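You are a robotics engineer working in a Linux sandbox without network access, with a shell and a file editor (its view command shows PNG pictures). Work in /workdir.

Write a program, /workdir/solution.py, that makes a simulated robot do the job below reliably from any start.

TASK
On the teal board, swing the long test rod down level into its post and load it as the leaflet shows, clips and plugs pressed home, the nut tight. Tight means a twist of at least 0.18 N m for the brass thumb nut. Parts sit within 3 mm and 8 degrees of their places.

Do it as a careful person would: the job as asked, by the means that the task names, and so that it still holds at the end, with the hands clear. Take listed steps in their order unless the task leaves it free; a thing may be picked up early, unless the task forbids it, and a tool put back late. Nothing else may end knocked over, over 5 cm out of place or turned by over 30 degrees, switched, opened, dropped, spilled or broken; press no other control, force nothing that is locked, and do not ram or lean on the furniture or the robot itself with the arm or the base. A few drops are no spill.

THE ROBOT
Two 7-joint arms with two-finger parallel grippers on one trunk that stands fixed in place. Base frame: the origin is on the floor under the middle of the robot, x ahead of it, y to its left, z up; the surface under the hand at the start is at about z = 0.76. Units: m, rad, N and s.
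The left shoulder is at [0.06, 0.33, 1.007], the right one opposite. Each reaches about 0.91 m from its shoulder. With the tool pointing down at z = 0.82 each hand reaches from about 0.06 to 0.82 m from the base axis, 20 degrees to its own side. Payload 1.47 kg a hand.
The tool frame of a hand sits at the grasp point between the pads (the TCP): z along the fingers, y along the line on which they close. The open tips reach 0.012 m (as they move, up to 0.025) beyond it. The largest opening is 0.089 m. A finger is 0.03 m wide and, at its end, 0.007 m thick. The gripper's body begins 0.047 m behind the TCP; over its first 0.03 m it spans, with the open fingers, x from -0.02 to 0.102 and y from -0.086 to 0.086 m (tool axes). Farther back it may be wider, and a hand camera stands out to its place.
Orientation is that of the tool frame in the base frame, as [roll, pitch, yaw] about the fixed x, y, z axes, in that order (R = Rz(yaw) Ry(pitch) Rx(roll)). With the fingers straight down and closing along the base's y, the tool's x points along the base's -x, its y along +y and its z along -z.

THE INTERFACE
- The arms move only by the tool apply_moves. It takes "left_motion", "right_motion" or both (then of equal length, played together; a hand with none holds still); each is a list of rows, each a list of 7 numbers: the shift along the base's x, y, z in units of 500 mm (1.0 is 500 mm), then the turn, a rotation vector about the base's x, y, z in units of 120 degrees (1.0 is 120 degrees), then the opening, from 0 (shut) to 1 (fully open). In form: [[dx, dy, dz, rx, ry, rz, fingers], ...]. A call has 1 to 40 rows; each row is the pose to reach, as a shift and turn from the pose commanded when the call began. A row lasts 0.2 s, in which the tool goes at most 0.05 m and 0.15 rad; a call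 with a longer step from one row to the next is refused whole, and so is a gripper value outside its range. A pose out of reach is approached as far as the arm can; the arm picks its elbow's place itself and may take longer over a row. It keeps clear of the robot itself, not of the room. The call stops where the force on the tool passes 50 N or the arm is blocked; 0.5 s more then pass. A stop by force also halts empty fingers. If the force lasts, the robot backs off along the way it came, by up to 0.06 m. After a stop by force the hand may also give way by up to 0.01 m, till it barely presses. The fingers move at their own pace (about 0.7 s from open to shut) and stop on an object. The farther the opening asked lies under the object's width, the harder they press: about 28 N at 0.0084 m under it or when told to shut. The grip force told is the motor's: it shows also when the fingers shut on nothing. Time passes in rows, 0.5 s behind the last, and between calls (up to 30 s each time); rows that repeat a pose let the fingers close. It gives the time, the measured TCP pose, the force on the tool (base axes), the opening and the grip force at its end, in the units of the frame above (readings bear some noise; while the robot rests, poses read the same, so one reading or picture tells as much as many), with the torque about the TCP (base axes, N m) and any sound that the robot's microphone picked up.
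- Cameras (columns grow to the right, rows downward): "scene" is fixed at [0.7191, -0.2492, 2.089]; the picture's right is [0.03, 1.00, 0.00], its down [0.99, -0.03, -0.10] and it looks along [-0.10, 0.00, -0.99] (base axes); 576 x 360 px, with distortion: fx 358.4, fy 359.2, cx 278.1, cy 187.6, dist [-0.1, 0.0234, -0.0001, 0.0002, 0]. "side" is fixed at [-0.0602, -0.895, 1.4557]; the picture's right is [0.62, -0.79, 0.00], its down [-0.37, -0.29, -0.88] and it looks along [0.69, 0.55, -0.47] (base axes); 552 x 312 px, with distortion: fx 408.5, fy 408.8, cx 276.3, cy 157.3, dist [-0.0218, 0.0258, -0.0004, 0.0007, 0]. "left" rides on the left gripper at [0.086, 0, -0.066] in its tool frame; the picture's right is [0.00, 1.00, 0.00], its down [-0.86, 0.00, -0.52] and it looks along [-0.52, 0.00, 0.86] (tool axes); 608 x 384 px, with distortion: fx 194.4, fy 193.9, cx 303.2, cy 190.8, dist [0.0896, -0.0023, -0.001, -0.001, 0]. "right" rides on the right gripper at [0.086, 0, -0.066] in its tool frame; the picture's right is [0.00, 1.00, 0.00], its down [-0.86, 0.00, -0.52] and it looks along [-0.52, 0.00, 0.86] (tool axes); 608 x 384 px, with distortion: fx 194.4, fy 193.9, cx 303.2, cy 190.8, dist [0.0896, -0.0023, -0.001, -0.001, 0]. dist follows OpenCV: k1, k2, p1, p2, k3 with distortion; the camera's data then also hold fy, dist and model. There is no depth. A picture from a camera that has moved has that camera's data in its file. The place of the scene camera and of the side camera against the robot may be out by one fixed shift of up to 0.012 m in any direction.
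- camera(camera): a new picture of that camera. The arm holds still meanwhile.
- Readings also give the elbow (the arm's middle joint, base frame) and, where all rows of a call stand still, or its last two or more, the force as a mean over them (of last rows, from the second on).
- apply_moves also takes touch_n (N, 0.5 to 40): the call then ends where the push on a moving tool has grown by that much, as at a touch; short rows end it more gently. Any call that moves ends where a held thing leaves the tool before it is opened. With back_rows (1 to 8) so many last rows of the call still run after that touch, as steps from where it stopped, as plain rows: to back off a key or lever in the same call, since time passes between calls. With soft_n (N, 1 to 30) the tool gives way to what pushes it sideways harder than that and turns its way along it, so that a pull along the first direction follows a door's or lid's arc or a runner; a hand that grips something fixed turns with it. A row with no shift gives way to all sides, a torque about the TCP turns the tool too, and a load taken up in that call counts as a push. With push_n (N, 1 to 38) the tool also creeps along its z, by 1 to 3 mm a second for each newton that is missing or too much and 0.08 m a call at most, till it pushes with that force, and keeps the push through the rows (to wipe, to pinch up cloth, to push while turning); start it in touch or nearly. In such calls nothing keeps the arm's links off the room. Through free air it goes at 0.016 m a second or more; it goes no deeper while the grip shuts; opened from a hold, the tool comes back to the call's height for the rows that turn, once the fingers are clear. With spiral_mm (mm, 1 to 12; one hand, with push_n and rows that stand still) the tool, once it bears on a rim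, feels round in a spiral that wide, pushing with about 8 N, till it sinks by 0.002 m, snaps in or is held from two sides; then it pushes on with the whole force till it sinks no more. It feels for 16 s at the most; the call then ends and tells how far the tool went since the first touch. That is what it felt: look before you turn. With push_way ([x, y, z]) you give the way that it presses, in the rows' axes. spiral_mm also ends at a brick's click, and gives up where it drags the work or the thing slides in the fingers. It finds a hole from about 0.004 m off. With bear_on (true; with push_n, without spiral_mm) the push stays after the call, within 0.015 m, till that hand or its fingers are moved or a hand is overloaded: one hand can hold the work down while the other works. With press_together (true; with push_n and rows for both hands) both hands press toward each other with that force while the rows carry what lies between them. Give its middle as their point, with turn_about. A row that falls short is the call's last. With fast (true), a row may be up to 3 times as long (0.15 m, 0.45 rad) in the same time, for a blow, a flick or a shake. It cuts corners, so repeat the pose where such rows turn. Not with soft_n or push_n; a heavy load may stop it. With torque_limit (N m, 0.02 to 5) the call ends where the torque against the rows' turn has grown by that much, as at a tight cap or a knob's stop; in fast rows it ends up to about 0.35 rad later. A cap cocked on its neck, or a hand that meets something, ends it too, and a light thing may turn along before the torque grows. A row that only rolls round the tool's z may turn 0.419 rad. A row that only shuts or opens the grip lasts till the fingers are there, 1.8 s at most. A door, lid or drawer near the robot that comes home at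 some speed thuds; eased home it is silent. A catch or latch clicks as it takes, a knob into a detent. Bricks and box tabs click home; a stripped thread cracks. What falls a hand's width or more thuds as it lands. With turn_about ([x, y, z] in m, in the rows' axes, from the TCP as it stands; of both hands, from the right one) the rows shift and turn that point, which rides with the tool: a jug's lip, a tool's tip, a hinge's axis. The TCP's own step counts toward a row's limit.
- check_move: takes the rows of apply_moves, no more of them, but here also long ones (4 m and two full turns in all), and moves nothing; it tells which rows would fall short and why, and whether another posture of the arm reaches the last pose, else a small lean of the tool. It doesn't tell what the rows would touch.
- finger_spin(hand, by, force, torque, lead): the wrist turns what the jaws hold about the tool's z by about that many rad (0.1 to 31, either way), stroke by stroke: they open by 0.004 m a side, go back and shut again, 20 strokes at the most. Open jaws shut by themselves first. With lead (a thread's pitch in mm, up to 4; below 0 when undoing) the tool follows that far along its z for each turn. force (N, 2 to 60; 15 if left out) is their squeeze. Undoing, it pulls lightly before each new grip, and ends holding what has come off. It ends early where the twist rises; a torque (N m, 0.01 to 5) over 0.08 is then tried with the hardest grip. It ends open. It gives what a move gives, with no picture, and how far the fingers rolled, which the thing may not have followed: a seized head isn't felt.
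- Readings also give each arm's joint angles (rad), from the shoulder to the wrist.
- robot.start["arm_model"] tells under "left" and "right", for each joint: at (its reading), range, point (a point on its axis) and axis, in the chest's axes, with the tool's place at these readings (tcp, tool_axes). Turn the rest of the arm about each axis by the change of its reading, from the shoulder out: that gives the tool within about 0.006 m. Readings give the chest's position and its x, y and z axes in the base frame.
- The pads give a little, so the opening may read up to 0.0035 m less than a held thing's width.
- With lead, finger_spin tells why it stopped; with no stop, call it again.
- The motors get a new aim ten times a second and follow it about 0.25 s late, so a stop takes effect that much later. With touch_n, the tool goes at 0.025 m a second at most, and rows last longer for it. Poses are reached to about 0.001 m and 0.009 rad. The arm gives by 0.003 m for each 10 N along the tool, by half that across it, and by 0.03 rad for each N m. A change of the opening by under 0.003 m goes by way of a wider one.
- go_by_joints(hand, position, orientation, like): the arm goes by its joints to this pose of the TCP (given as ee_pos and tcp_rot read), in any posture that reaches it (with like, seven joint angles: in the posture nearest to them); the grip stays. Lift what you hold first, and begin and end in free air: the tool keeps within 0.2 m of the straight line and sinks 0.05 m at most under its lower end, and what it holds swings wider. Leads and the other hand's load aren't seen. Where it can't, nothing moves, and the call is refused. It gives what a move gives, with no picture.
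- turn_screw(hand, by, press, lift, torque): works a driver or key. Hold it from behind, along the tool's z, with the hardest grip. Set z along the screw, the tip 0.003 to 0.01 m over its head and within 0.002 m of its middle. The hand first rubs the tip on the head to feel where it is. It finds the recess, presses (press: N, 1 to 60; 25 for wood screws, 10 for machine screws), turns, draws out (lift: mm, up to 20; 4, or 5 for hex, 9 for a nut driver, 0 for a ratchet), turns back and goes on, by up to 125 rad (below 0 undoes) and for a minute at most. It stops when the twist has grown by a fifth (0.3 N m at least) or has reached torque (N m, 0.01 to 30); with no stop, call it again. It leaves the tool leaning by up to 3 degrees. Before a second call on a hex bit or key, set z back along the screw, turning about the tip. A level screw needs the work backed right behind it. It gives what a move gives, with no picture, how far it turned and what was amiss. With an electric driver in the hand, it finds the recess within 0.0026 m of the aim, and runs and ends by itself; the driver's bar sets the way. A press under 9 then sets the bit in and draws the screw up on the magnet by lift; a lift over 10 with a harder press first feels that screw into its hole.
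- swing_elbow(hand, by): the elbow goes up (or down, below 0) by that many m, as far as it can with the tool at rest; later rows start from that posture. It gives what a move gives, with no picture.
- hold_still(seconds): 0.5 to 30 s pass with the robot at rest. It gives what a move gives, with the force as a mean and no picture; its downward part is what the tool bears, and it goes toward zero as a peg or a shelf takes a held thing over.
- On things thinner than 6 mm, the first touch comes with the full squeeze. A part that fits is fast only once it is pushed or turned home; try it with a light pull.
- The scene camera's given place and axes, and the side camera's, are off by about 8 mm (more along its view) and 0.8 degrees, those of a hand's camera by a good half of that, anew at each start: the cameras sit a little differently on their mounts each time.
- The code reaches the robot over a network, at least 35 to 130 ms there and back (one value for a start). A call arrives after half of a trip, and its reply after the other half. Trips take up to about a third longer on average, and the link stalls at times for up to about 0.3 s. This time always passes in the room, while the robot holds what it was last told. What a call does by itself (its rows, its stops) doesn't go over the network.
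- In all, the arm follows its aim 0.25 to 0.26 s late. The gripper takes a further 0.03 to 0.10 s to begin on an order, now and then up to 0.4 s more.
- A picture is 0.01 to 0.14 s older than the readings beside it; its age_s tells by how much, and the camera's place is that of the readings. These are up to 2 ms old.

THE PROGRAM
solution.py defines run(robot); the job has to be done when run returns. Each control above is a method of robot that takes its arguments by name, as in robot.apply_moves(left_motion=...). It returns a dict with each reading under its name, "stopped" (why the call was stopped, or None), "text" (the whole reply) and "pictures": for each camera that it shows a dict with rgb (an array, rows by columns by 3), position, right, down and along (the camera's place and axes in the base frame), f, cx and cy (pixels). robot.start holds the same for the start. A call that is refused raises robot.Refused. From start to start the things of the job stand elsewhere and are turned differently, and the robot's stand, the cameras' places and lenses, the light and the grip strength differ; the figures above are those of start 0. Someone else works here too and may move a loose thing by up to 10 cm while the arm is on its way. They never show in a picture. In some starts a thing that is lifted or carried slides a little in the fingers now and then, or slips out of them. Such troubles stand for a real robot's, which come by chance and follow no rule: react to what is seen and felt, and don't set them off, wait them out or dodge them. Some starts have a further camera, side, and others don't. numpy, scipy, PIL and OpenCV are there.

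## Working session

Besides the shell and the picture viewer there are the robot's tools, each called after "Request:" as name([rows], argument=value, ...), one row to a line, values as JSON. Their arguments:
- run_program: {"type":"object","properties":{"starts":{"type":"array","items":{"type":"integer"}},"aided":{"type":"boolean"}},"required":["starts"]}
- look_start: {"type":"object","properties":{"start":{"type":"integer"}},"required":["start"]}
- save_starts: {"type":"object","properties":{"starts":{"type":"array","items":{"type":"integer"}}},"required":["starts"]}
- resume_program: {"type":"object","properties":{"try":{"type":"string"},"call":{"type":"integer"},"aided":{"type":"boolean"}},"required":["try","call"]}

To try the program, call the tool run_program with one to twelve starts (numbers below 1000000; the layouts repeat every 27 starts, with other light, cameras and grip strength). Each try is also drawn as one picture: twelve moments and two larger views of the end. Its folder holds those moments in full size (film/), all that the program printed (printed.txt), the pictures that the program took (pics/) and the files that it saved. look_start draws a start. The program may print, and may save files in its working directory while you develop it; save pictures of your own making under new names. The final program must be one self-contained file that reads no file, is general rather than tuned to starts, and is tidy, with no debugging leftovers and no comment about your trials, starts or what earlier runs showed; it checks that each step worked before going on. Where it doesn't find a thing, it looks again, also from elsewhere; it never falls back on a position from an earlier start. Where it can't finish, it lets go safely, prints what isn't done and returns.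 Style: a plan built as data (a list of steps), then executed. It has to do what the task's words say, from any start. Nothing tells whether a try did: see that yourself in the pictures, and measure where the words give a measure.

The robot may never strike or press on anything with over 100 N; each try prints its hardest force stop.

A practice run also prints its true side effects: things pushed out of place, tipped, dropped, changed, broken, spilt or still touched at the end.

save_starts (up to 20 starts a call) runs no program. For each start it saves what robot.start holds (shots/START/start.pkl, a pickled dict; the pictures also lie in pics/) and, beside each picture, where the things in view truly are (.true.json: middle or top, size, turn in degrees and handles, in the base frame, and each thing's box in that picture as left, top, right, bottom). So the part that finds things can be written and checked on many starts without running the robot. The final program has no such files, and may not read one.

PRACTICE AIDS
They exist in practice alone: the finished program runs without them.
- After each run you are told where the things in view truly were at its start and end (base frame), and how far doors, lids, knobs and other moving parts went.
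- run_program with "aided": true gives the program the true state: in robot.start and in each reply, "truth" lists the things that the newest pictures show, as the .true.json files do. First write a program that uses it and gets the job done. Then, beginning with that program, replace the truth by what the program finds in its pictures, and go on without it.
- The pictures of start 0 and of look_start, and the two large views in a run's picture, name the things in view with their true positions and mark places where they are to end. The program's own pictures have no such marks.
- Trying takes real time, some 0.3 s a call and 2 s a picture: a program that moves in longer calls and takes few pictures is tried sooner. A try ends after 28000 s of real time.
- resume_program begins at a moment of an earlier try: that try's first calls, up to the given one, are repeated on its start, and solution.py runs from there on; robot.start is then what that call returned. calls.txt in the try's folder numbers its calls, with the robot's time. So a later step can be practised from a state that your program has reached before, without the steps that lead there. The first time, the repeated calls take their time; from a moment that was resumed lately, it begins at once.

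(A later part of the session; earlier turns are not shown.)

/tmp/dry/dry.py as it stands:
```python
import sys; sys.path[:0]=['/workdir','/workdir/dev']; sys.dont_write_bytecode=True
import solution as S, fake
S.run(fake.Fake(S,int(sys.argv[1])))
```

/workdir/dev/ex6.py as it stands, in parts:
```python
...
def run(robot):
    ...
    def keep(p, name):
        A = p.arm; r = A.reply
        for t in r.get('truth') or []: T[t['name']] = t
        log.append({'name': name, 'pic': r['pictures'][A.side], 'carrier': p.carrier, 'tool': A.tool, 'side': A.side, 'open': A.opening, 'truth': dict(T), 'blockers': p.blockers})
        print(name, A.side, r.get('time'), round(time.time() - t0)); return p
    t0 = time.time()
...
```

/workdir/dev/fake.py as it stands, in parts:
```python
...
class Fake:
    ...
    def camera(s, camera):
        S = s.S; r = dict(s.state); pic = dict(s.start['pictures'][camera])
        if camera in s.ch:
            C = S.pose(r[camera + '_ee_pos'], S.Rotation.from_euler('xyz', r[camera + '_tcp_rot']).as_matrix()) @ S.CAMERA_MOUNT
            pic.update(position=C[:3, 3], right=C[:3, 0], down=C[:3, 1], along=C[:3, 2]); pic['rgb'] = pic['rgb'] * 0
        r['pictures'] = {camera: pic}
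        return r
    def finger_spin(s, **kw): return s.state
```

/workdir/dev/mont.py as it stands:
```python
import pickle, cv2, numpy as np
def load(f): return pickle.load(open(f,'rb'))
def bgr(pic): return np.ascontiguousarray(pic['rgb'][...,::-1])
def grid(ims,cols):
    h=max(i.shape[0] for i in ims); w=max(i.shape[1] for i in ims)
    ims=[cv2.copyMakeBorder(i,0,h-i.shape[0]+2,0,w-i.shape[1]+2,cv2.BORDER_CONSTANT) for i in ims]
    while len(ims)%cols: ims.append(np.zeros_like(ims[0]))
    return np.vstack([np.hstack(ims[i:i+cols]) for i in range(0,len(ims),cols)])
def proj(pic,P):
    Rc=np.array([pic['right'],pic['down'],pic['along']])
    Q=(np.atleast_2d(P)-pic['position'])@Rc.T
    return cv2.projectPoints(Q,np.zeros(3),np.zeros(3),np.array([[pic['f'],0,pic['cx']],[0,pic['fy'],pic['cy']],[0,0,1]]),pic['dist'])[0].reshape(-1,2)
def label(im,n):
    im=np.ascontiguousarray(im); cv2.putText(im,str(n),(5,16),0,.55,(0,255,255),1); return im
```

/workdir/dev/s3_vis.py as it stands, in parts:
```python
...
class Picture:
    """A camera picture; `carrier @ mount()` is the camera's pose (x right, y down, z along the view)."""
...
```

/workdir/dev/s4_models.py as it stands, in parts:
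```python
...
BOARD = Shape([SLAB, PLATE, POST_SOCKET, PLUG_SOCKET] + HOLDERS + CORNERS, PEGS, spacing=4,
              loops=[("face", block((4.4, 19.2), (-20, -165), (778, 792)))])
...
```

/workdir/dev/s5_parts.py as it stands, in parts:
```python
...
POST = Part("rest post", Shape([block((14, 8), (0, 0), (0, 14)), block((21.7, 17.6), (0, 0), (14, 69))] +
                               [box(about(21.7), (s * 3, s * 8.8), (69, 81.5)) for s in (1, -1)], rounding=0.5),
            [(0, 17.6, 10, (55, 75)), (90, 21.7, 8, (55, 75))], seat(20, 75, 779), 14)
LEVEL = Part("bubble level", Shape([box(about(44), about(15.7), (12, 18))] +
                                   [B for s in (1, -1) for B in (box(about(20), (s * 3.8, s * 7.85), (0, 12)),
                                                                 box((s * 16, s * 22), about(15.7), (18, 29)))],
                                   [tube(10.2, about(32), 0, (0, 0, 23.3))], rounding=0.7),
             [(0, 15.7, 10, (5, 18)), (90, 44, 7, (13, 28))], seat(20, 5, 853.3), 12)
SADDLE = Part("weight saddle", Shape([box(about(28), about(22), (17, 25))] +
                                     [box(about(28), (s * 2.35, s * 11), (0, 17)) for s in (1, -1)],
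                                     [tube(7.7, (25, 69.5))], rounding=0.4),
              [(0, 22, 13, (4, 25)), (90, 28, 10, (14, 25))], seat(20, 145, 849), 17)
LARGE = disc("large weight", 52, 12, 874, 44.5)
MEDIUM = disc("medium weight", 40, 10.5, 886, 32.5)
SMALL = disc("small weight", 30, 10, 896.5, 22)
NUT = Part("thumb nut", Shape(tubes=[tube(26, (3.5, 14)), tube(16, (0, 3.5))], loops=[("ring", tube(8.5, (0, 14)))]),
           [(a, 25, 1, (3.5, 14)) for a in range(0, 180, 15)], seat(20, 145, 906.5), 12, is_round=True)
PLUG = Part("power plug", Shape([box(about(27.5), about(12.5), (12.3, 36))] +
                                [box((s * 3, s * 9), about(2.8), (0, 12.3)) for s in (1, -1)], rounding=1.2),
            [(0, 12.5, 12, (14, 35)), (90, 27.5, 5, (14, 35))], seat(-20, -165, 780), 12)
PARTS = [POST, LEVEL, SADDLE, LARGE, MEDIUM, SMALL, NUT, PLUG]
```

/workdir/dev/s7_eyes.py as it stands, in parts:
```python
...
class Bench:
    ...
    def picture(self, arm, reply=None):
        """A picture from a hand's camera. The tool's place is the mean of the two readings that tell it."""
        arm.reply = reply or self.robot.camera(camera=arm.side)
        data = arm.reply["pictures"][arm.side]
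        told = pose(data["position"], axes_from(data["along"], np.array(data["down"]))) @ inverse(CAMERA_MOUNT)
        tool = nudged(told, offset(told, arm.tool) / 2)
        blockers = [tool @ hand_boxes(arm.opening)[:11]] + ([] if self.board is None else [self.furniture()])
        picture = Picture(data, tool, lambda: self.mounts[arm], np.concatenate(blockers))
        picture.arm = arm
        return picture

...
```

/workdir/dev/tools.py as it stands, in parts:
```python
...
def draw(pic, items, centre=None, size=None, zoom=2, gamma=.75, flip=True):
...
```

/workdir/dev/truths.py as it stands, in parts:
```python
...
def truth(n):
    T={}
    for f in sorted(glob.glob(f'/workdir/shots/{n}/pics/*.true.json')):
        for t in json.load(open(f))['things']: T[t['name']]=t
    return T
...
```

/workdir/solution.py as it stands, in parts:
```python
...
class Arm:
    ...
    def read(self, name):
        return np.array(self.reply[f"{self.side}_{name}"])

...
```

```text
start right 0.0 0
Traceback (most recent call last):
  File "solution.py", line 979, in run
    ps.append(keep(b.overview(getattr(b, side), *spec), 'ov'))
                   ~~~~~~~~~~^^^^^^^^^^^^^^^^^^^^^^^^^
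  File "solution.py", line 941, in overview
    return self.look([arm], apply(self.board, np.array(target) * MM), 0.28, rating)
           ~~~~~~~~~^^^^^^^^^^^^^^^^^^^^^^^^^^^^^^^^^^^^^^^^^^^^^^^^^^^^^^^^^^^^^^^
  File "solution.py", line 933, in look
    return self.picture(arm)
           ~~~~~~~~~~~~^^^^^
  File "solution.py", line 887, in picture
    tool = nudged(told, offset(told, arm.tool) / 2)
                                     ^^^^^^^^
  File "solution.py", line 226, in tool
    return pose(self.read("ee_pos"), Rotation.from_euler("xyz", self.read("tcp_rot")).as_matrix())
                ~~~~~~~~~^^^^^^^^^^
  File "solution.py", line 222, in read
    return np.array(self.reply[f"{self.side}_{name}"])
                    ~~~~~~~~~~^^^^^^^^^^^^^^^^^^^^^^^
KeyError: 'right_ee_pos'

start 61: the program crashed; ended at 8 s after 3 calls; force stops 0; side effects: none; picture: runs/009_start61/film.png
truly, at the start (base frame, m): large test weight middle [0.372, 0.064, 0.778], turned 149.0 degrees; medium test weight middle [0.479, 0.262, 0.773], turned 161.0 degrees; small test weight middle [0.594, 0.223, 0.777], turned 9.0 degrees; forked rest post middle [0.525, -0.34, 0.814], turned -90.0 degrees; weight saddle middle [0.396, 0.205, 0.807], turned -96.0 degrees; brass thumb nut middle [0.647, -0.133, 0.773], turned 89.0 degrees; clip-on bubble level middle [0.418, -0.123, 0.786], turned 157.0 degrees; power link plug middle [0.376, -0.391, 0.778], turned 65.0 degrees; long test rod middle [0.515, -0.13, 0.977], turned to 54.8 degrees (shut 0.0, open 55.0); torque stand middle [0.53, -0.08, 0.882], turned -90.0 degrees; torque test kit board middle [0.495, -0.08, 0.775], turned -90.0 degrees
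truly, at the end (base frame, m): large test weight middle [0.372, 0.064, 0.778], turned 149.0 degrees; medium test weight middle [0.479, 0.262, 0.773], turned 161.0 degrees; small test weight middle [0.594, 0.223, 0.777], turned 9.0 degrees; forked rest post middle [0.525, -0.34, 0.814], turned -90.0 degrees; weight saddle middle [0.396, 0.205, 0.807], turned -96.0 degrees; brass thumb nut middle [0.647, -0.133, 0.773], turned 89.0 degrees; clip-on bubble level middle [0.418, -0.123, 0.786], turned 157.0 degrees; power link plug middle [0.376, -0.391, 0.778], turned 65.0 degrees; long test rod middle [0.515, -0.13, 0.977], turned to 54.8 degrees (shut 0.0, open 55.0); torque stand middle [0.53, -0.08, 0.882], turned -90.0 degrees; torque test kit board middle [0.495, -0.08, 0.775], turned -90.0 degrees; red motor switch middle [0.688, -0.311, 0.878], turned to 12.0 degrees (shut -12.0, open 12.0); black switch box middle [0.688, -0.31, 0.865], turned -90.0 degrees; red battery lead middle [0.743, -0.15, 0.88]; red crocodile clip middle [0.808, -0.178, 0.963], turned -85.0 degrees; red supply lead middle [0.7, -0.45, 0.861]
truly, parts that move: long test rod turns from 0 (shut) to 55 (open) degrees: 54.8 at the start, 54.8 to 54.8 on the way, 54.8 at the end; red motor switch turns from -12 (shut) to 12 (open) degrees: 12 at the start, 12 to 12 on the way, 12 at the end
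start left 0.0 0
start right 0.0 0
Traceback (most recent call last):
  File "solution.py", line 979, in run
    ps.append(keep(b.overview(getattr(b, side), *spec), 'ov'))
                   ~~~~~~~~~~^^^^^^^^^^^^^^^^^^^^^^^^^
  File "solution.py", line 941, in overview
    return self.look([arm], apply(self.board, np.array(target) * MM), 0.28, rating)
           ~~~~~~~~~^^^^^^^^^^^^^^^^^^^^^^^^^^^^^^^^^^^^^^^^^^^^^^^^^^^^^^^^^^^^^^^
  File "solution.py", line 933, in look
    return self.picture(arm)
           ~~~~~~~~~~~~^^^^^
  File "solution.py", line 887, in picture
    tool = nudged(told, offset(told, arm.tool) / 2)
                                     ^^^^^^^^
  File "solution.py", line 226, in tool
    return pose(self.read("ee_pos"), Rotation.from_euler("xyz", self.read("tcp_rot")).as_matrix())
                ~~~~~~~~~^^^^^^^^^^
  File "solution.py", line 222, in read
    return np.array(self.reply[f"{self.side}_{name}"])
                    ~~~~~~~~~~^^^^^^^^^^^^^^^^^^^^^^^
KeyError: 'right_ee_pos'

start 62: the program crashed; ended at 8 s after 3 calls; force stops 0; side effects: none; picture: runs/009_start62/film.png
truly, at the start (base frame, m): large test weight middle [0.434, 0.103, 0.778], turned 167.0 degrees; medium test weight middle [0.416, 0.343, 0.777], turned -76.0 degrees; small test weight middle [0.535, 0.446, 0.765], turned 33.0 degrees; forked rest post middle [0.575, -0.19, 0.814], turned -90.0 degrees; weight saddle middle [0.691, 0.462, 0.771], turned 177.0 degrees; brass thumb nut middle [0.46, -0.062, 0.779], turned -170.0 degrees; clip-on bubble level middle [0.425, 0.042, 0.786], turned -19.0 degrees; power link plug middle [0.599, -0.243, 0.778], turned 165.0 degrees; long test rod middle [0.565, 0.02, 0.977], turned to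 54.8 degrees (shut 0.0, open 55.0); torque stand middle [0.58, 0.07, 0.882], turned -90.0 degrees; torque test kit board middle [0.545, 0.07, 0.775], turned -90.0 degrees
truly, at the end (base frame, m): large test weight middle [0.434, 0.103, 0.778], turned 167.0 degrees; medium test weight middle [0.416, 0.343, 0.777], turned -76.0 degrees; small test weight middle [0.535, 0.446, 0.765], turned 33.0 degrees; forked rest post middle [0.575, -0.19, 0.814], turned -90.0 degrees; weight saddle middle [0.691, 0.462, 0.771], turned 177.0 degrees; brass thumb nut middle [0.46, -0.062, 0.779], turned -170.0 degrees; clip-on bubble level middle [0.425, 0.042, 0.786], turned -19.0 degrees; power link plug middle [0.599, -0.243, 0.778], turned 165.0 degrees; long test rod middle [0.565, 0.02, 0.977], turned to 54.8 degrees (shut 0.0, open 55.0); torque stand middle [0.58, 0.07, 0.882], turned -90.0 degrees; torque test kit board middle [0.545, 0.07, 0.775], turned -90.0 degrees; red motor switch middle [0.738, -0.161, 0.878], turned to 12.0 degrees (shut -12.0, open 12.0); black switch box middle [0.738, -0.16, 0.865], turned -90.0 degrees; red battery lead middle [0.793, 0.0, 0.88]; red crocodile clip middle [0.859, -0.028, 0.963], turned -85.0 degrees; red supply lead middle [0.75, -0.3, 0.861]
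truly, parts that move: long test rod turns from 0 (shut) to 55 (open) degrees: 54.8 at the start, 54.8 to 54.8 on the way, 54.8 at the end; red motor switch turns from -12 (shut) to 12 (open) degrees: 12 at the start, 12 to 12 on the way, 12 at the end
start left 0.0 0
start right 0.0 0
Traceback (most recent call last):
  File "solution.py", line 979, in run
    ps.append(keep(b.overview(getattr(b, side), *spec), 'ov'))
                   ~~~~~~~~~~^^^^^^^^^^^^^^^^^^^^^^^^^
  File "solution.py", line 941, in overview
    return self.look([arm], apply(self.board, np.array(target) * MM), 0.28, rating)
           ~~~~~~~~~^^^^^^^^^^^^^^^^^^^^^^^^^^^^^^^^^^^^^^^^^^^^^^^^^^^^^^^^^^^^^^^
  File "solution.py", line 933, in look
    return self.picture(arm)
           ~~~~~~~~~~~~^^^^^
  File "solution.py", line 887, in picture
    tool = nudged(told, offset(told, arm.tool) / 2)
                                     ^^^^^^^^
  File "solution.py", line 226, in tool
    return pose(self.read("ee_pos"), Rotation.from_euler("xyz", self.read("tcp_rot")).as_matrix())
                ~~~~~~~~~^^^^^^^^^^
  File "solution.py", line 222, in read
    return np.array(self.reply[f"{self.side}_{name}"])
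                    ~~~~~~~~~~^^^^^^^^^^^^^^^^^^^^^^^
KeyError: 'right_ee_pos'

start 63: the program crashed; ended at 8 s after 3 calls; force stops 0; side effects: none; picture: runs/009_start63/film.png
truly, at the start (base frame, m): large test weight middle [0.64, 0.328, 0.778], turned -110.0 degrees; medium test weight middle [0.392, 0.056, 0.772], turned 13.0 degrees; small test weight middle [0.388, 0.3, 0.765], turned 18.0 degrees; forked rest post middle [0.575, -0.19, 0.814], turned -90.0 degrees; weight saddle middle [0.441, 0.347, 0.807], turned -52.0 degrees; brass thumb nut middle [0.521, -0.216, 0.779], turned 88.0 degrees; clip-on bubble level middle [0.61, -0.252, 0.786], turned 146.0 degrees; power link plug middle [0.447, -0.006, 0.778], turned -175.0 degrees; long test rod middle [0.565, 0.02, 0.977], turned to 54.8 degrees (shut 0.0, open 55.0); torque stand middle [0.58, 0.07, 0.882], turned -90.0 degrees; torque test kit board middle [0.545, 0.07, 0.775], turned -90.0 degrees; red motor switch middle [0.738, -0.16, 0.878], turned to 12.0 degrees (shut -12.0, open 12.0); black switch box middle [0.738, -0.16, 0.865], turned -90.0 degrees
truly, at the end (base frame, m): large test weight middle [0.64, 0.328, 0.778], turned -110.0 degrees; medium test weight middle [0.392, 0.056, 0.772], turned 13.0 degrees; small test weight middle [0.388, 0.3, 0.765], turned 18.0 degrees; forked rest post middle [0.575, -0.19, 0.814], turned -90.0 degrees; weight saddle middle [0.441, 0.347, 0.807], turned -52.0 degrees; brass thumb nut middle [0.521, -0.216, 0.779], turned 88.0 degrees; clip-on bubble level middle [0.61, -0.252, 0.786], turned 146.0 degrees; power link plug middle [0.447, -0.006, 0.778], turned -175.0 degrees; long test rod middle [0.565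, 0.02, 0.977], turned to 54.8 degrees (shut 0.0, open 55.0); torque stand middle [0.58, 0.07, 0.882], turned -90.0 degrees; torque test kit board middle [0.545, 0.07, 0.775], turned -90.0 degrees; red motor switch middle [0.738, -0.16, 0.878], turned to 12.0 degrees (shut -12.0, open 12.0); black switch box middle [0.738, -0.16, 0.865], turned -90.0 degrees; red battery lead middle [0.793, 0.0, 0.88]; red crocodile clip middle [0.859, -0.028, 0.963], turned -85.0 degrees; red supply lead middle [0.75, -0.3, 0.861]
truly, parts that move: long test rod turns from 0 (shut) to 55 (open) degrees: 54.8 at the start, 54.8 to 54.8 on the way, 54.8 at the end; red motor switch turns from -12 (shut) to 12 (open) degrees: 12 at the start, 12 to 12 on the way, 12 at the end
start left 0.0 0
start right 0.0 0
Traceback (most recent call last):
  File "solution.py", line 979, in run
    ps.append(keep(b.overview(getattr(b, side), *spec), 'ov'))
                   ~~~~~~~~~~^^^^^^^^^^^^^^^^^^^^^^^^^
  File "solution.py", line 941, in overview
    return self.look([arm], apply(self.board, np.array(target) * MM), 0.28, rating)
           ~~~~~~~~~^^^^^^^^^^^^^^^^^^^^^^^^^^^^^^^^^^^^^^^^^^^^^^^^^^^^^^^^^^^^^^^
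  File "solution.py", line 933, in look
    return self.picture(arm)
           ~~~~~~~~~~~~^^^^^
  File "solution.py", line 887, in picture
    tool = nudged(told, offset(told, arm.tool) / 2)
                                     ^^^^^^^^
  File "solution.py", line 226, in tool
    return pose(self.read("ee_pos"), Rotation.from_euler("xyz", self.read("tcp_rot")).as_matrix())
                ~~~~~~~~~^^^^^^^^^^
  File "solution.py", line 222, in read
    return np.array(self.reply[f"{self.side}_{name}"])
                    ~~~~~~~~~~^^^^^^^^^^^^^^^^^^^^^^^
KeyError: 'right_ee_pos'

start 64: the program crashed; ended at 8 s after 3 calls; force stops 0; side effects: none; picture: runs/009_start64/film.png
truly, at the start (base frame, m): large test weight middle [0.647, 0.232, 0.778], turned -16.0 degrees; medium test weight middle [0.446, -0.101, 0.777], turned -82.0 degrees; small test weight middle [0.443, 0.274, 0.777], turned -153.0 degrees; forked rest post middle [0.575, -0.29, 0.814], turned -90.0 degrees; weight saddle middle [0.577, 0.289, 0.807], turned 32.0 degrees; brass thumb nut middle [0.415, 0.042, 0.779], turned -109.0 degrees; clip-on bubble level middle [0.661, -0.338, 0.786], turned 46.0 degrees; power link plug middle [0.387, -0.022, 0.778], turned 73.0 degrees; long test rod middle [0.565, -0.08, 0.977], turned to 54.8 degrees (shut 0.0, open 55.0); torque stand middle [0.58, -0.03, 0.882], turned -90.0 degrees; torque test kit board middle [0.545, -0.03, 0.775], turned -90.0 degrees
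truly, at the end (base frame, m): large test weight middle [0.647, 0.232, 0.778], turned -16.0 degrees; medium test weight middle [0.446, -0.101, 0.777], turned -82.0 degrees; small test weight middle [0.443, 0.274, 0.777], turned -153.0 degrees; forked rest post middle [0.575, -0.29, 0.814], turned -90.0 degrees; weight saddle middle [0.577, 0.289, 0.807], turned 32.0 degrees; brass thumb nut middle [0.415, 0.042, 0.779], turned -109.0 degrees; clip-on bubble level middle [0.661, -0.338, 0.786], turned 46.0 degrees; power link plug middle [0.387, -0.022, 0.778], turned 73.0 degrees; long test rod middle [0.565, -0.08, 0.977], turned to 54.8 degrees (shut 0.0, open 55.0); torque stand middle [0.58, -0.03, 0.882], turned -90.0 degrees; torque test kit board middle [0.545, -0.03, 0.775], turned -90.0 degrees; red motor switch middle [0.738, -0.26, 0.878], turned to 12.0 degrees (shut -12.0, open 12.0); black switch box middle [0.738, -0.26, 0.865], turned -90.0 degrees; red battery lead middle [0.793, -0.1, 0.88]; red crocodile clip middle [0.859, -0.128, 0.963], turned -85.0 degrees; red supply lead middle [0.75, -0.4, 0.861]
truly, parts that move: long test rod turns from 0 (shut) to 55 (open) degrees: 54.8 at the start, 54.8 to 54.8 on the way, 54.8 at the end; red motor switch turns from -12 (shut) to 12 (open) degrees: 12 at the start, 12 to 12 on the way, 12 at the end
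start left 0.0 0
start right 0.0 0
Traceback (most recent call last):
  File "solution.py", line 979, in run
    ps.append(keep(b.overview(getattr(b, side), *spec), 'ov'))
                   ~~~~~~~~~~^^^^^^^^^^^^^^^^^^^^^^^^^
  File "solution.py", line 941, in overview
    return self.look([arm], apply(self.board, np.array(target) * MM), 0.28, rating)
           ~~~~~~~~~^^^^^^^^^^^^^^^^^^^^^^^^^^^^^^^^^^^^^^^^^^^^^^^^^^^^^^^^^^^^^^^
  File "solution.py", line 933, in look
    return self.picture(arm)
           ~~~~~~~~~~~~^^^^^
  File "solution.py", line 887, in picture
    tool = nudged(told, offset(told, arm.tool) / 2)
                                     ^^^^^^^^
  File "solution.py", line 226, in tool
    return pose(self.read("ee_pos"), Rotation.from_euler("xyz", self.read("tcp_rot")).as_matrix())
                ~~~~~~~~~^^^^^^^^^^
  File "solution.py", line 222, in read
    return np.array(self.reply[f"{self.side}_{name}"])
                    ~~~~~~~~~~^^^^^^^^^^^^^^^^^^^^^^^
KeyError: 'right_ee_pos'

start 65: the program crashed; ended at 9 s after 3 calls; force stops 0; side effects: none; picture: runs/009_start65/film.png
truly, at the start (base frame, m): large test weight middle [0.441, -0.076, 0.778], turned 155.0 degrees; medium test weight middle [0.527, 0.295, 0.765], turned 65.0 degrees; small test weight middle [0.39, -0.192, 0.765], turned -57.0 degrees; forked rest post middle [0.575, -0.34, 0.814], turned -90.0 degrees; weight saddle middle [0.508, 0.162, 0.807], turned -85.0 degrees; brass thumb nut middle [0.407, 0.141, 0.779], turned 25.0 degrees; clip-on bubble level middle [0.479, -0.443, 0.768], turned -3.0 degrees; power link plug middle [0.601, -0.434, 0.778], turned 1.0 degrees; long test rod middle [0.565, -0.13, 0.977], turned to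 54.8 degrees (shut 0.0, open 55.0); torque test kit board middle [0.545, -0.08, 0.775], turned -90.0 degrees; torque stand middle [0.58, -0.08, 0.882], turned -90.0 degrees
truly, at the end (base frame, m): large test weight middle [0.441, -0.076, 0.778], turned 155.0 degrees; medium test weight middle [0.527, 0.295, 0.765], turned 65.0 degrees; small test weight middle [0.39, -0.192, 0.765], turned -57.0 degrees; forked rest post middle [0.575, -0.34, 0.814], turned -90.0 degrees; weight saddle middle [0.508, 0.162, 0.807], turned -85.0 degrees; brass thumb nut middle [0.407, 0.141, 0.779], turned 25.0 degrees; clip-on bubble level middle [0.479, -0.443, 0.768], turned -3.0 degrees; power link plug middle [0.601, -0.434, 0.778], turned 1.0 degrees; long test rod middle [0.565, -0.13, 0.977], turned to 54.8 degrees (shut 0.0, open 55.0); torque stand middle [0.58, -0.08, 0.882], turned -90.0 degrees; torque test kit board middle [0.545, -0.08, 0.775], turned -90.0 degrees; red motor switch middle [0.738, -0.311, 0.878], turned to 12.0 degrees (shut -12.0, open 12.0); black switch box middle [0.738, -0.31, 0.865], turned -90.0 degrees; red battery lead middle [0.793, -0.15, 0.88]; red crocodile clip middle [0.858, -0.178, 0.963], turned -85.0 degrees; red supply lead middle [0.75, -0.45, 0.861]
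truly, parts that move: long test rod turns from 0 (shut) to 55 (open) degrees: 54.8 at the start, 54.8 to 54.8 on the way, 54.8 at the end; red motor switch turns from -12 (shut) to 12 (open) degrees: 12 at the start, 12 to 12 on the way, 12 at the end
start left 0.0 0
start right 0.0 0
Traceback (most recent call last):
  File "solution.py", line 979, in run
    ps.append(keep(b.overview(getattr(b, side), *spec), 'ov'))
                   ~~~~~~~~~~^^^^^^^^^^^^^^^^^^^^^^^^^
  File "solution.py", line 941, in overview
    return self.look([arm], apply(self.board, np.array(target) * MM), 0.28, rating)
           ~~~~~~~~~^^^^^^^^^^^^^^^^^^^^^^^^^^^^^^^^^^^^^^^^^^^^^^^^^^^^^^^^^^^^^^^
  File "solution.py", line 933, in look
    return self.picture(arm)
           ~~~~~~~~~~~~^^^^^
  File "solution.py", line 887, in picture
    tool = nudged(told, offset(told, arm.tool) / 2)
                                     ^^^^^^^^
  File "solution.py", line 226, in tool
    return pose(self.read("ee_pos"), Rotation.from_euler("xyz", self.read("tcp_rot")).as_matrix())
                ~~~~~~~~~^^^^^^^^^^
  File "solution.py", line 222, in read
    return np.array(self.reply[f"{self.side}_{name}"])
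                    ~~~~~~~~~~^^^^^^^^^^^^^^^^^^^^^^^
KeyError: 'right_ee_pos'
```

```bash
cd /workdir; python3 - <<'E'
s=open('dev/s7_eyes.py').read()
s=s.replace("""        arm.reply = reply or self.robot.camera(camera=arm.side)
        data = arm.reply["pictures"][arm.side]
""","""        self.last = reply or self.robot.camera(camera=arm.side)
        data = self.last["pictures"][arm.side]
""")
open('dev/s7_eyes.py','w').write(s)
s=open('dev/ex6.py').read()
s=s.replace("r = A.reply","r = b.last").replace("r.get('time')","A.reply.get('time')")
open('dev/ex6.py','w').write(s)
s=open('dev/fake.py').read()
s=s.replace("        r['pictures'] = {camera: pic}\n        return r\n","        return {'pictures': {camera: pic}, 'truth': r['truth']}\n")
open('dev/fake.py','w').write(s)
E
cat dev/s[1-7]_*.py dev/ex6.py > solution.py; cd /tmp/dry; python3 dry.py 3 | tail -3; rm -rf /workdir/runs/009_*
```

```text
bubble level left 0.0 15
thumb nut left 0.0 16
thumb nut left 0.0 17
```

Request:
run_program(starts=[57], aided=true)

```text
start 57: the program ran to its end; ended at 114 s after 47 calls; force stops 0; side effects: none; picture: runs/010_start57/film.png
truly, at the start (base frame, m): large test weight middle [0.451, 0.316, 0.778], turned -99.0 degrees; medium test weight middle [0.292, 0.244, 0.772], turned 30.0 degrees; small test weight middle [0.335, 0.333, 0.777], turned -71.0 degrees; forked rest post middle [0.475, -0.24, 0.814], turned -90.0 degrees; weight saddle middle [0.319, 0.037, 0.807], turned 128.0 degrees; brass thumb nut middle [0.334, -0.319, 0.772], turned 179.0 degrees; clip-on bubble level middle [0.287, -0.213, 0.774], turned 90.0 degrees; power link plug middle [0.587, -0.12, 0.779], turned 124.0 degrees; long test rod middle [0.465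, -0.03, 0.977], turned to 54.8 degrees (shut 0.0, open 55.0); torque stand middle [0.48, 0.02, 0.882], turned -90.0 degrees; torque test kit board middle [0.445, 0.02, 0.775], turned -90.0 degrees; red motor switch middle [0.638, -0.211, 0.878], turned to 12.0 degrees (shut -12.0, open 12.0); black switch box middle [0.638, -0.21, 0.865], turned -90.0 degrees; red battery lead middle [0.693, -0.05, 0.88]; red crocodile clip middle [0.759, -0.078, 0.963], turned -85.0 degrees
truly, at the end (base frame, m): large test weight middle [0.451, 0.316, 0.778], turned -99.0 degrees; medium test weight middle [0.292, 0.244, 0.772], turned 30.0 degrees; small test weight middle [0.335, 0.333, 0.777], turned -71.0 degrees; forked rest post middle [0.475, -0.24, 0.814], turned -90.0 degrees; weight saddle middle [0.319, 0.037, 0.807], turned 128.0 degrees; brass thumb nut middle [0.334, -0.319, 0.772], turned 179.0 degrees; clip-on bubble level middle [0.287, -0.213, 0.774], turned 90.0 degrees; power link plug middle [0.587, -0.12, 0.779], turned 124.0 degrees; torque stand middle [0.48, 0.02, 0.882], turned -90.0 degrees; red supply lead middle [0.65, -0.35, 0.861]; black switch box middle [0.638, -0.21, 0.865], turned -90.0 degrees; red motor switch middle [0.638, -0.211, 0.878], turned to 12.0 degrees (shut -12.0, open 12.0); long test rod middle [0.465, -0.03, 0.977], turned to 54.8 degrees (shut 0.0, open 55.0); black test lead middle [0.669, -0.444, 0.871]; torque test kit board middle [0.445, 0.02, 0.775], turned -90.0 degrees; black crocodile clip middle [0.717, -0.395, 0.886], turned -90.0 degrees
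truly, parts that move: long test rod turns from 0 (shut) to 55 (open) degrees: 54.8 at the start, 54.8 to 54.8 on the way, 54.8 at the end; red motor switch turns from -12 (shut) to 12 (open) degrees: 12 at the start, 12 to 12 on the way, 12 at the end; yellow pointer turns from 0 (shut) to 140 (open) degrees: 97 at the start, 97 to 97 on the way, 97 at the end
start left 0.0 0
start right 0.0 0
ov right 7.5 5
ov right 11.8 7
ov right 15.6 10
ov left 25.1 15
ov left 29.2 18
ov left 33.6 21
board [-0.55  0.12  0.    0.    0.   -0.74] [array([ 5.15, -3.7 , -8.18, -0.22, -5.86,  6.01]), array([ 1.56,  2.01, -4.66, -6.61, -2.65,  2.77])]
small weight left 38.4 26
small weight left 42.7 29
large weight left 45.7 32
large weight left 50.6 35
medium weight left 54.6 39
medium weight left 58.4 41
weight saddle left 62.7 45
weight saddle left 67.8 48
power plug right 76.8 54
power plug right 84.9 59
bubble level left 99.5 69
bubble level left 104.9 73
thumb nut left 108.6 76
thumb nut left 114.0 80
```

```bash
cd /workdir; cat > dev/data.py <<'E'
exec(open('/workdir/dev/tools.py').read())
NAMES = {'forked rest post': POST, 'clip-on bubble level': LEVEL, 'weight saddle': SADDLE, 'large test weight': LARGE, 'medium test weight': MEDIUM,
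         'small test weight': SMALL, 'brass thumb nut': NUT, 'power link plug': PLUG}
TRUE = {v: k for k, v in NAMES.items()}
np.set_printoptions(precision=2, suppress=True, linewidth=200)
def dataset(n):
    f = sorted(glob.glob(f'/workdir/runs/*_start{n}/data.pk'))[-1]
    d = pickle.load(open(f, 'rb')); pics = []
    for e in d['log']:
        p = Picture(e['pic'], e['carrier'], (lambda m: lambda: m)(d['mounts'][e['side']]), e['blockers'])
        p.name, p.side, p.truth, p.e = e['name'], e['side'], e['truth'], e; pics.append(p)
    d['pics'] = pics
    return d
E
cat > dev/m3.py <<'E'
exec(open('/workdir/dev/data.py').read())
d = dataset(int(sys.argv[1]))
cv2.imwrite('/workdir/view/a.png', grid([draw(p, [(BOARD, d['board'])] if len(sys.argv) > 2 else [], zoom=1) for p in d['pics'] if p.name == 'ov'], 3))
cv2.imwrite('/workdir/view/b.png', grid([label(draw(p, [], p.truth[TRUE[[q for q in PARTS if q.name == p.name][0]]]['centre'], (150, 150), zoom=2), p.name) for p in d['pics'] if p.name not in ('ov', 'start')], 5))
E
python3 dev/m3.py 57
```

```text
(no output)
```

View /workdir/view/a.png

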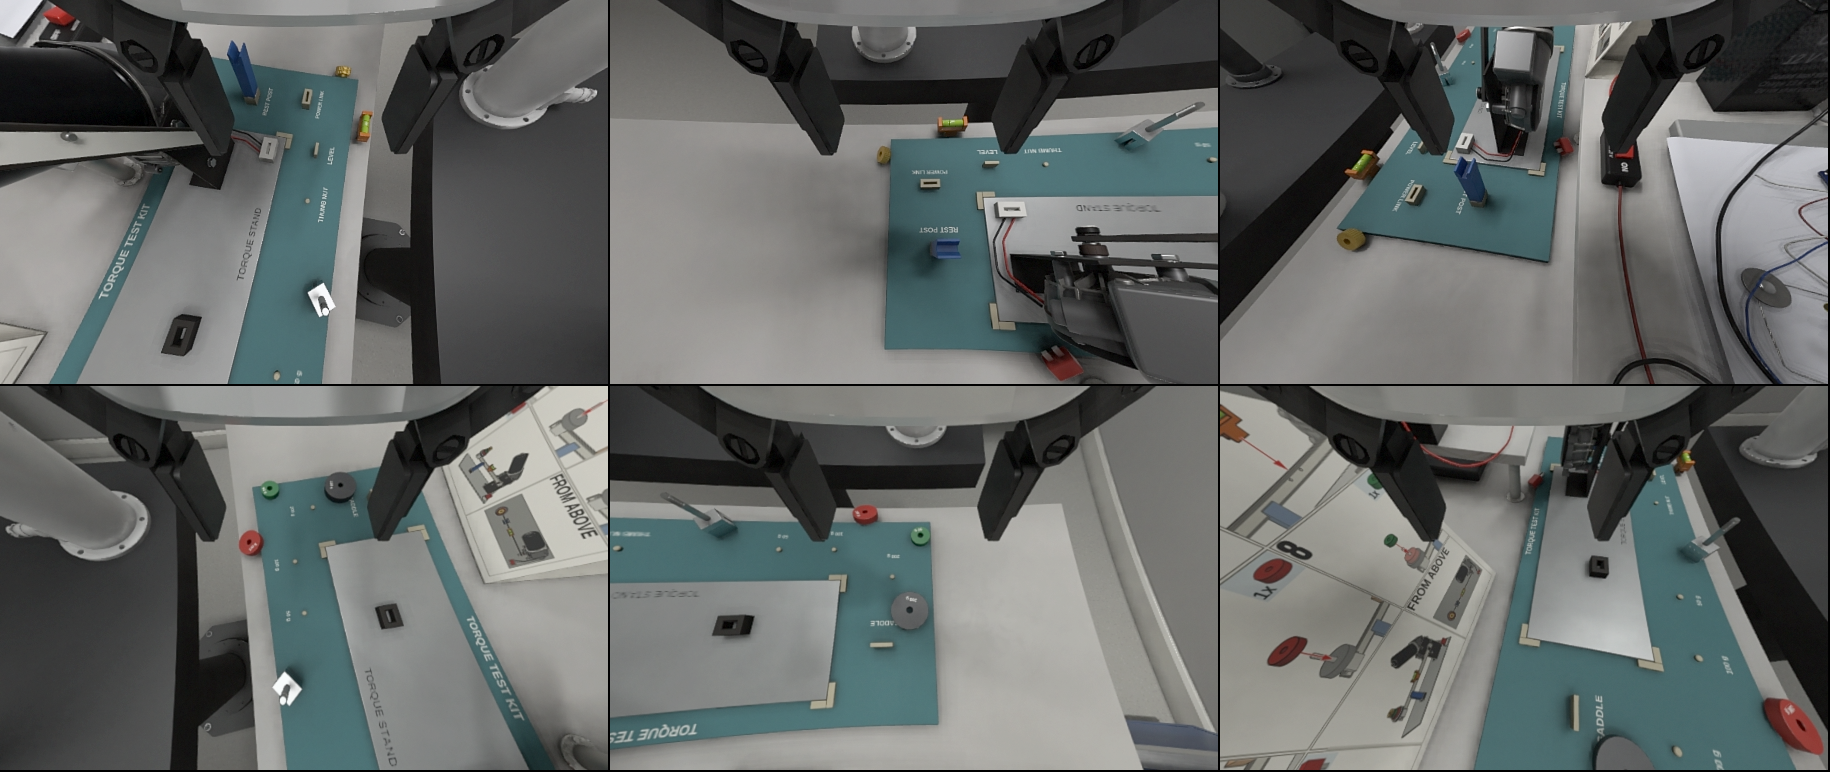

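View /workdir/view/b.png

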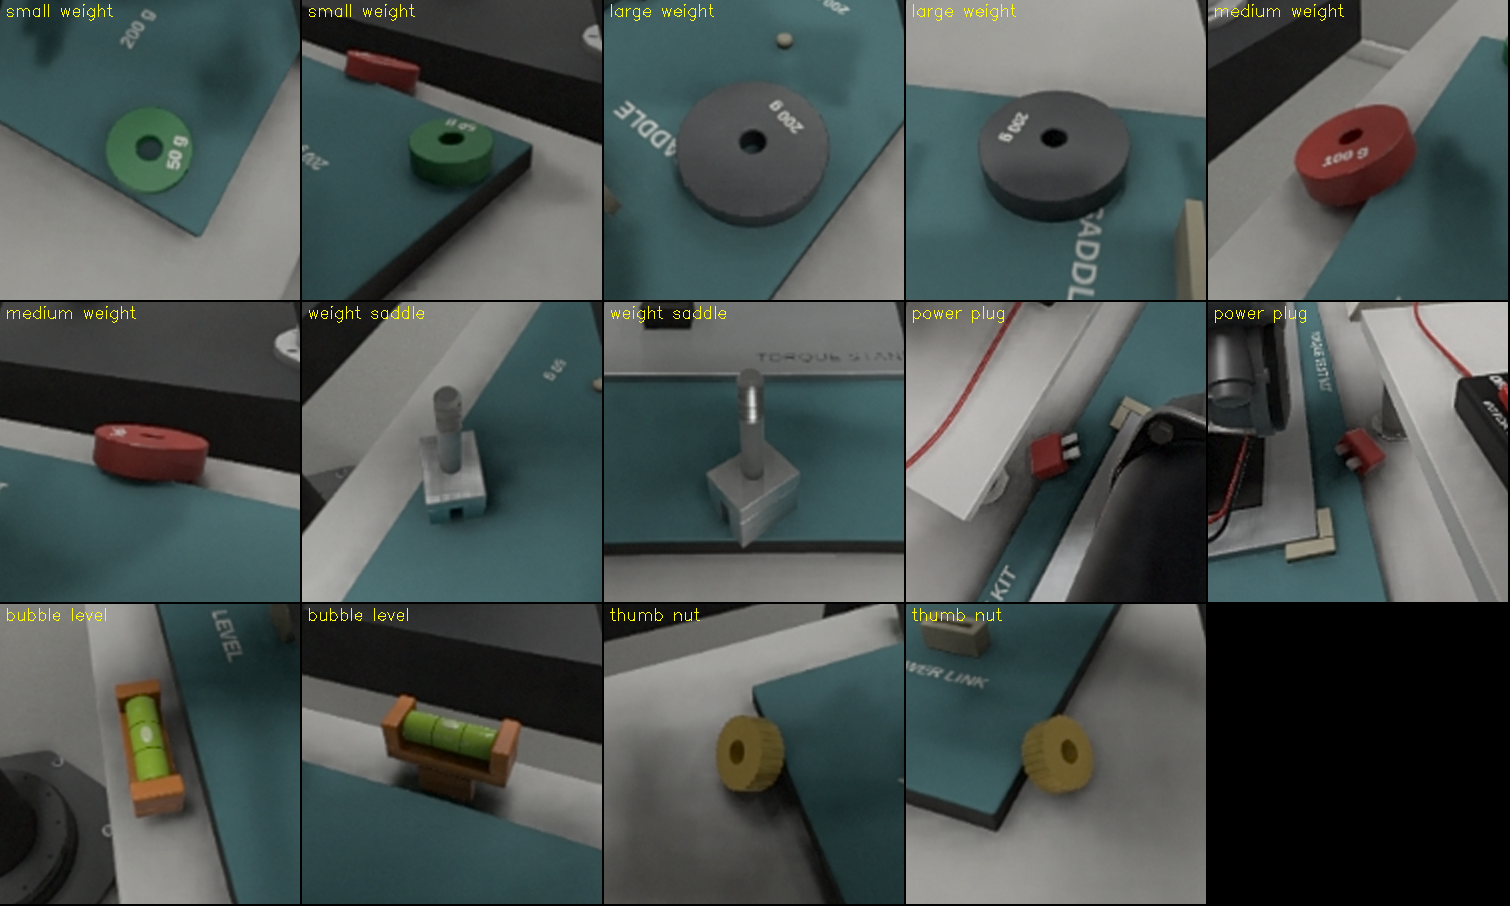

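```bash
cd /workdir; sed -i 's/print(name, A.side, A.reply.get(.time.), round(time.time() - t0)); return p/return p/' dev/ex6.py; grep -n "return p" dev/ex6.py; cat dev/s[1-7]_*.py dev/ex6.py > solution.py
```

```text
11:        return p
```

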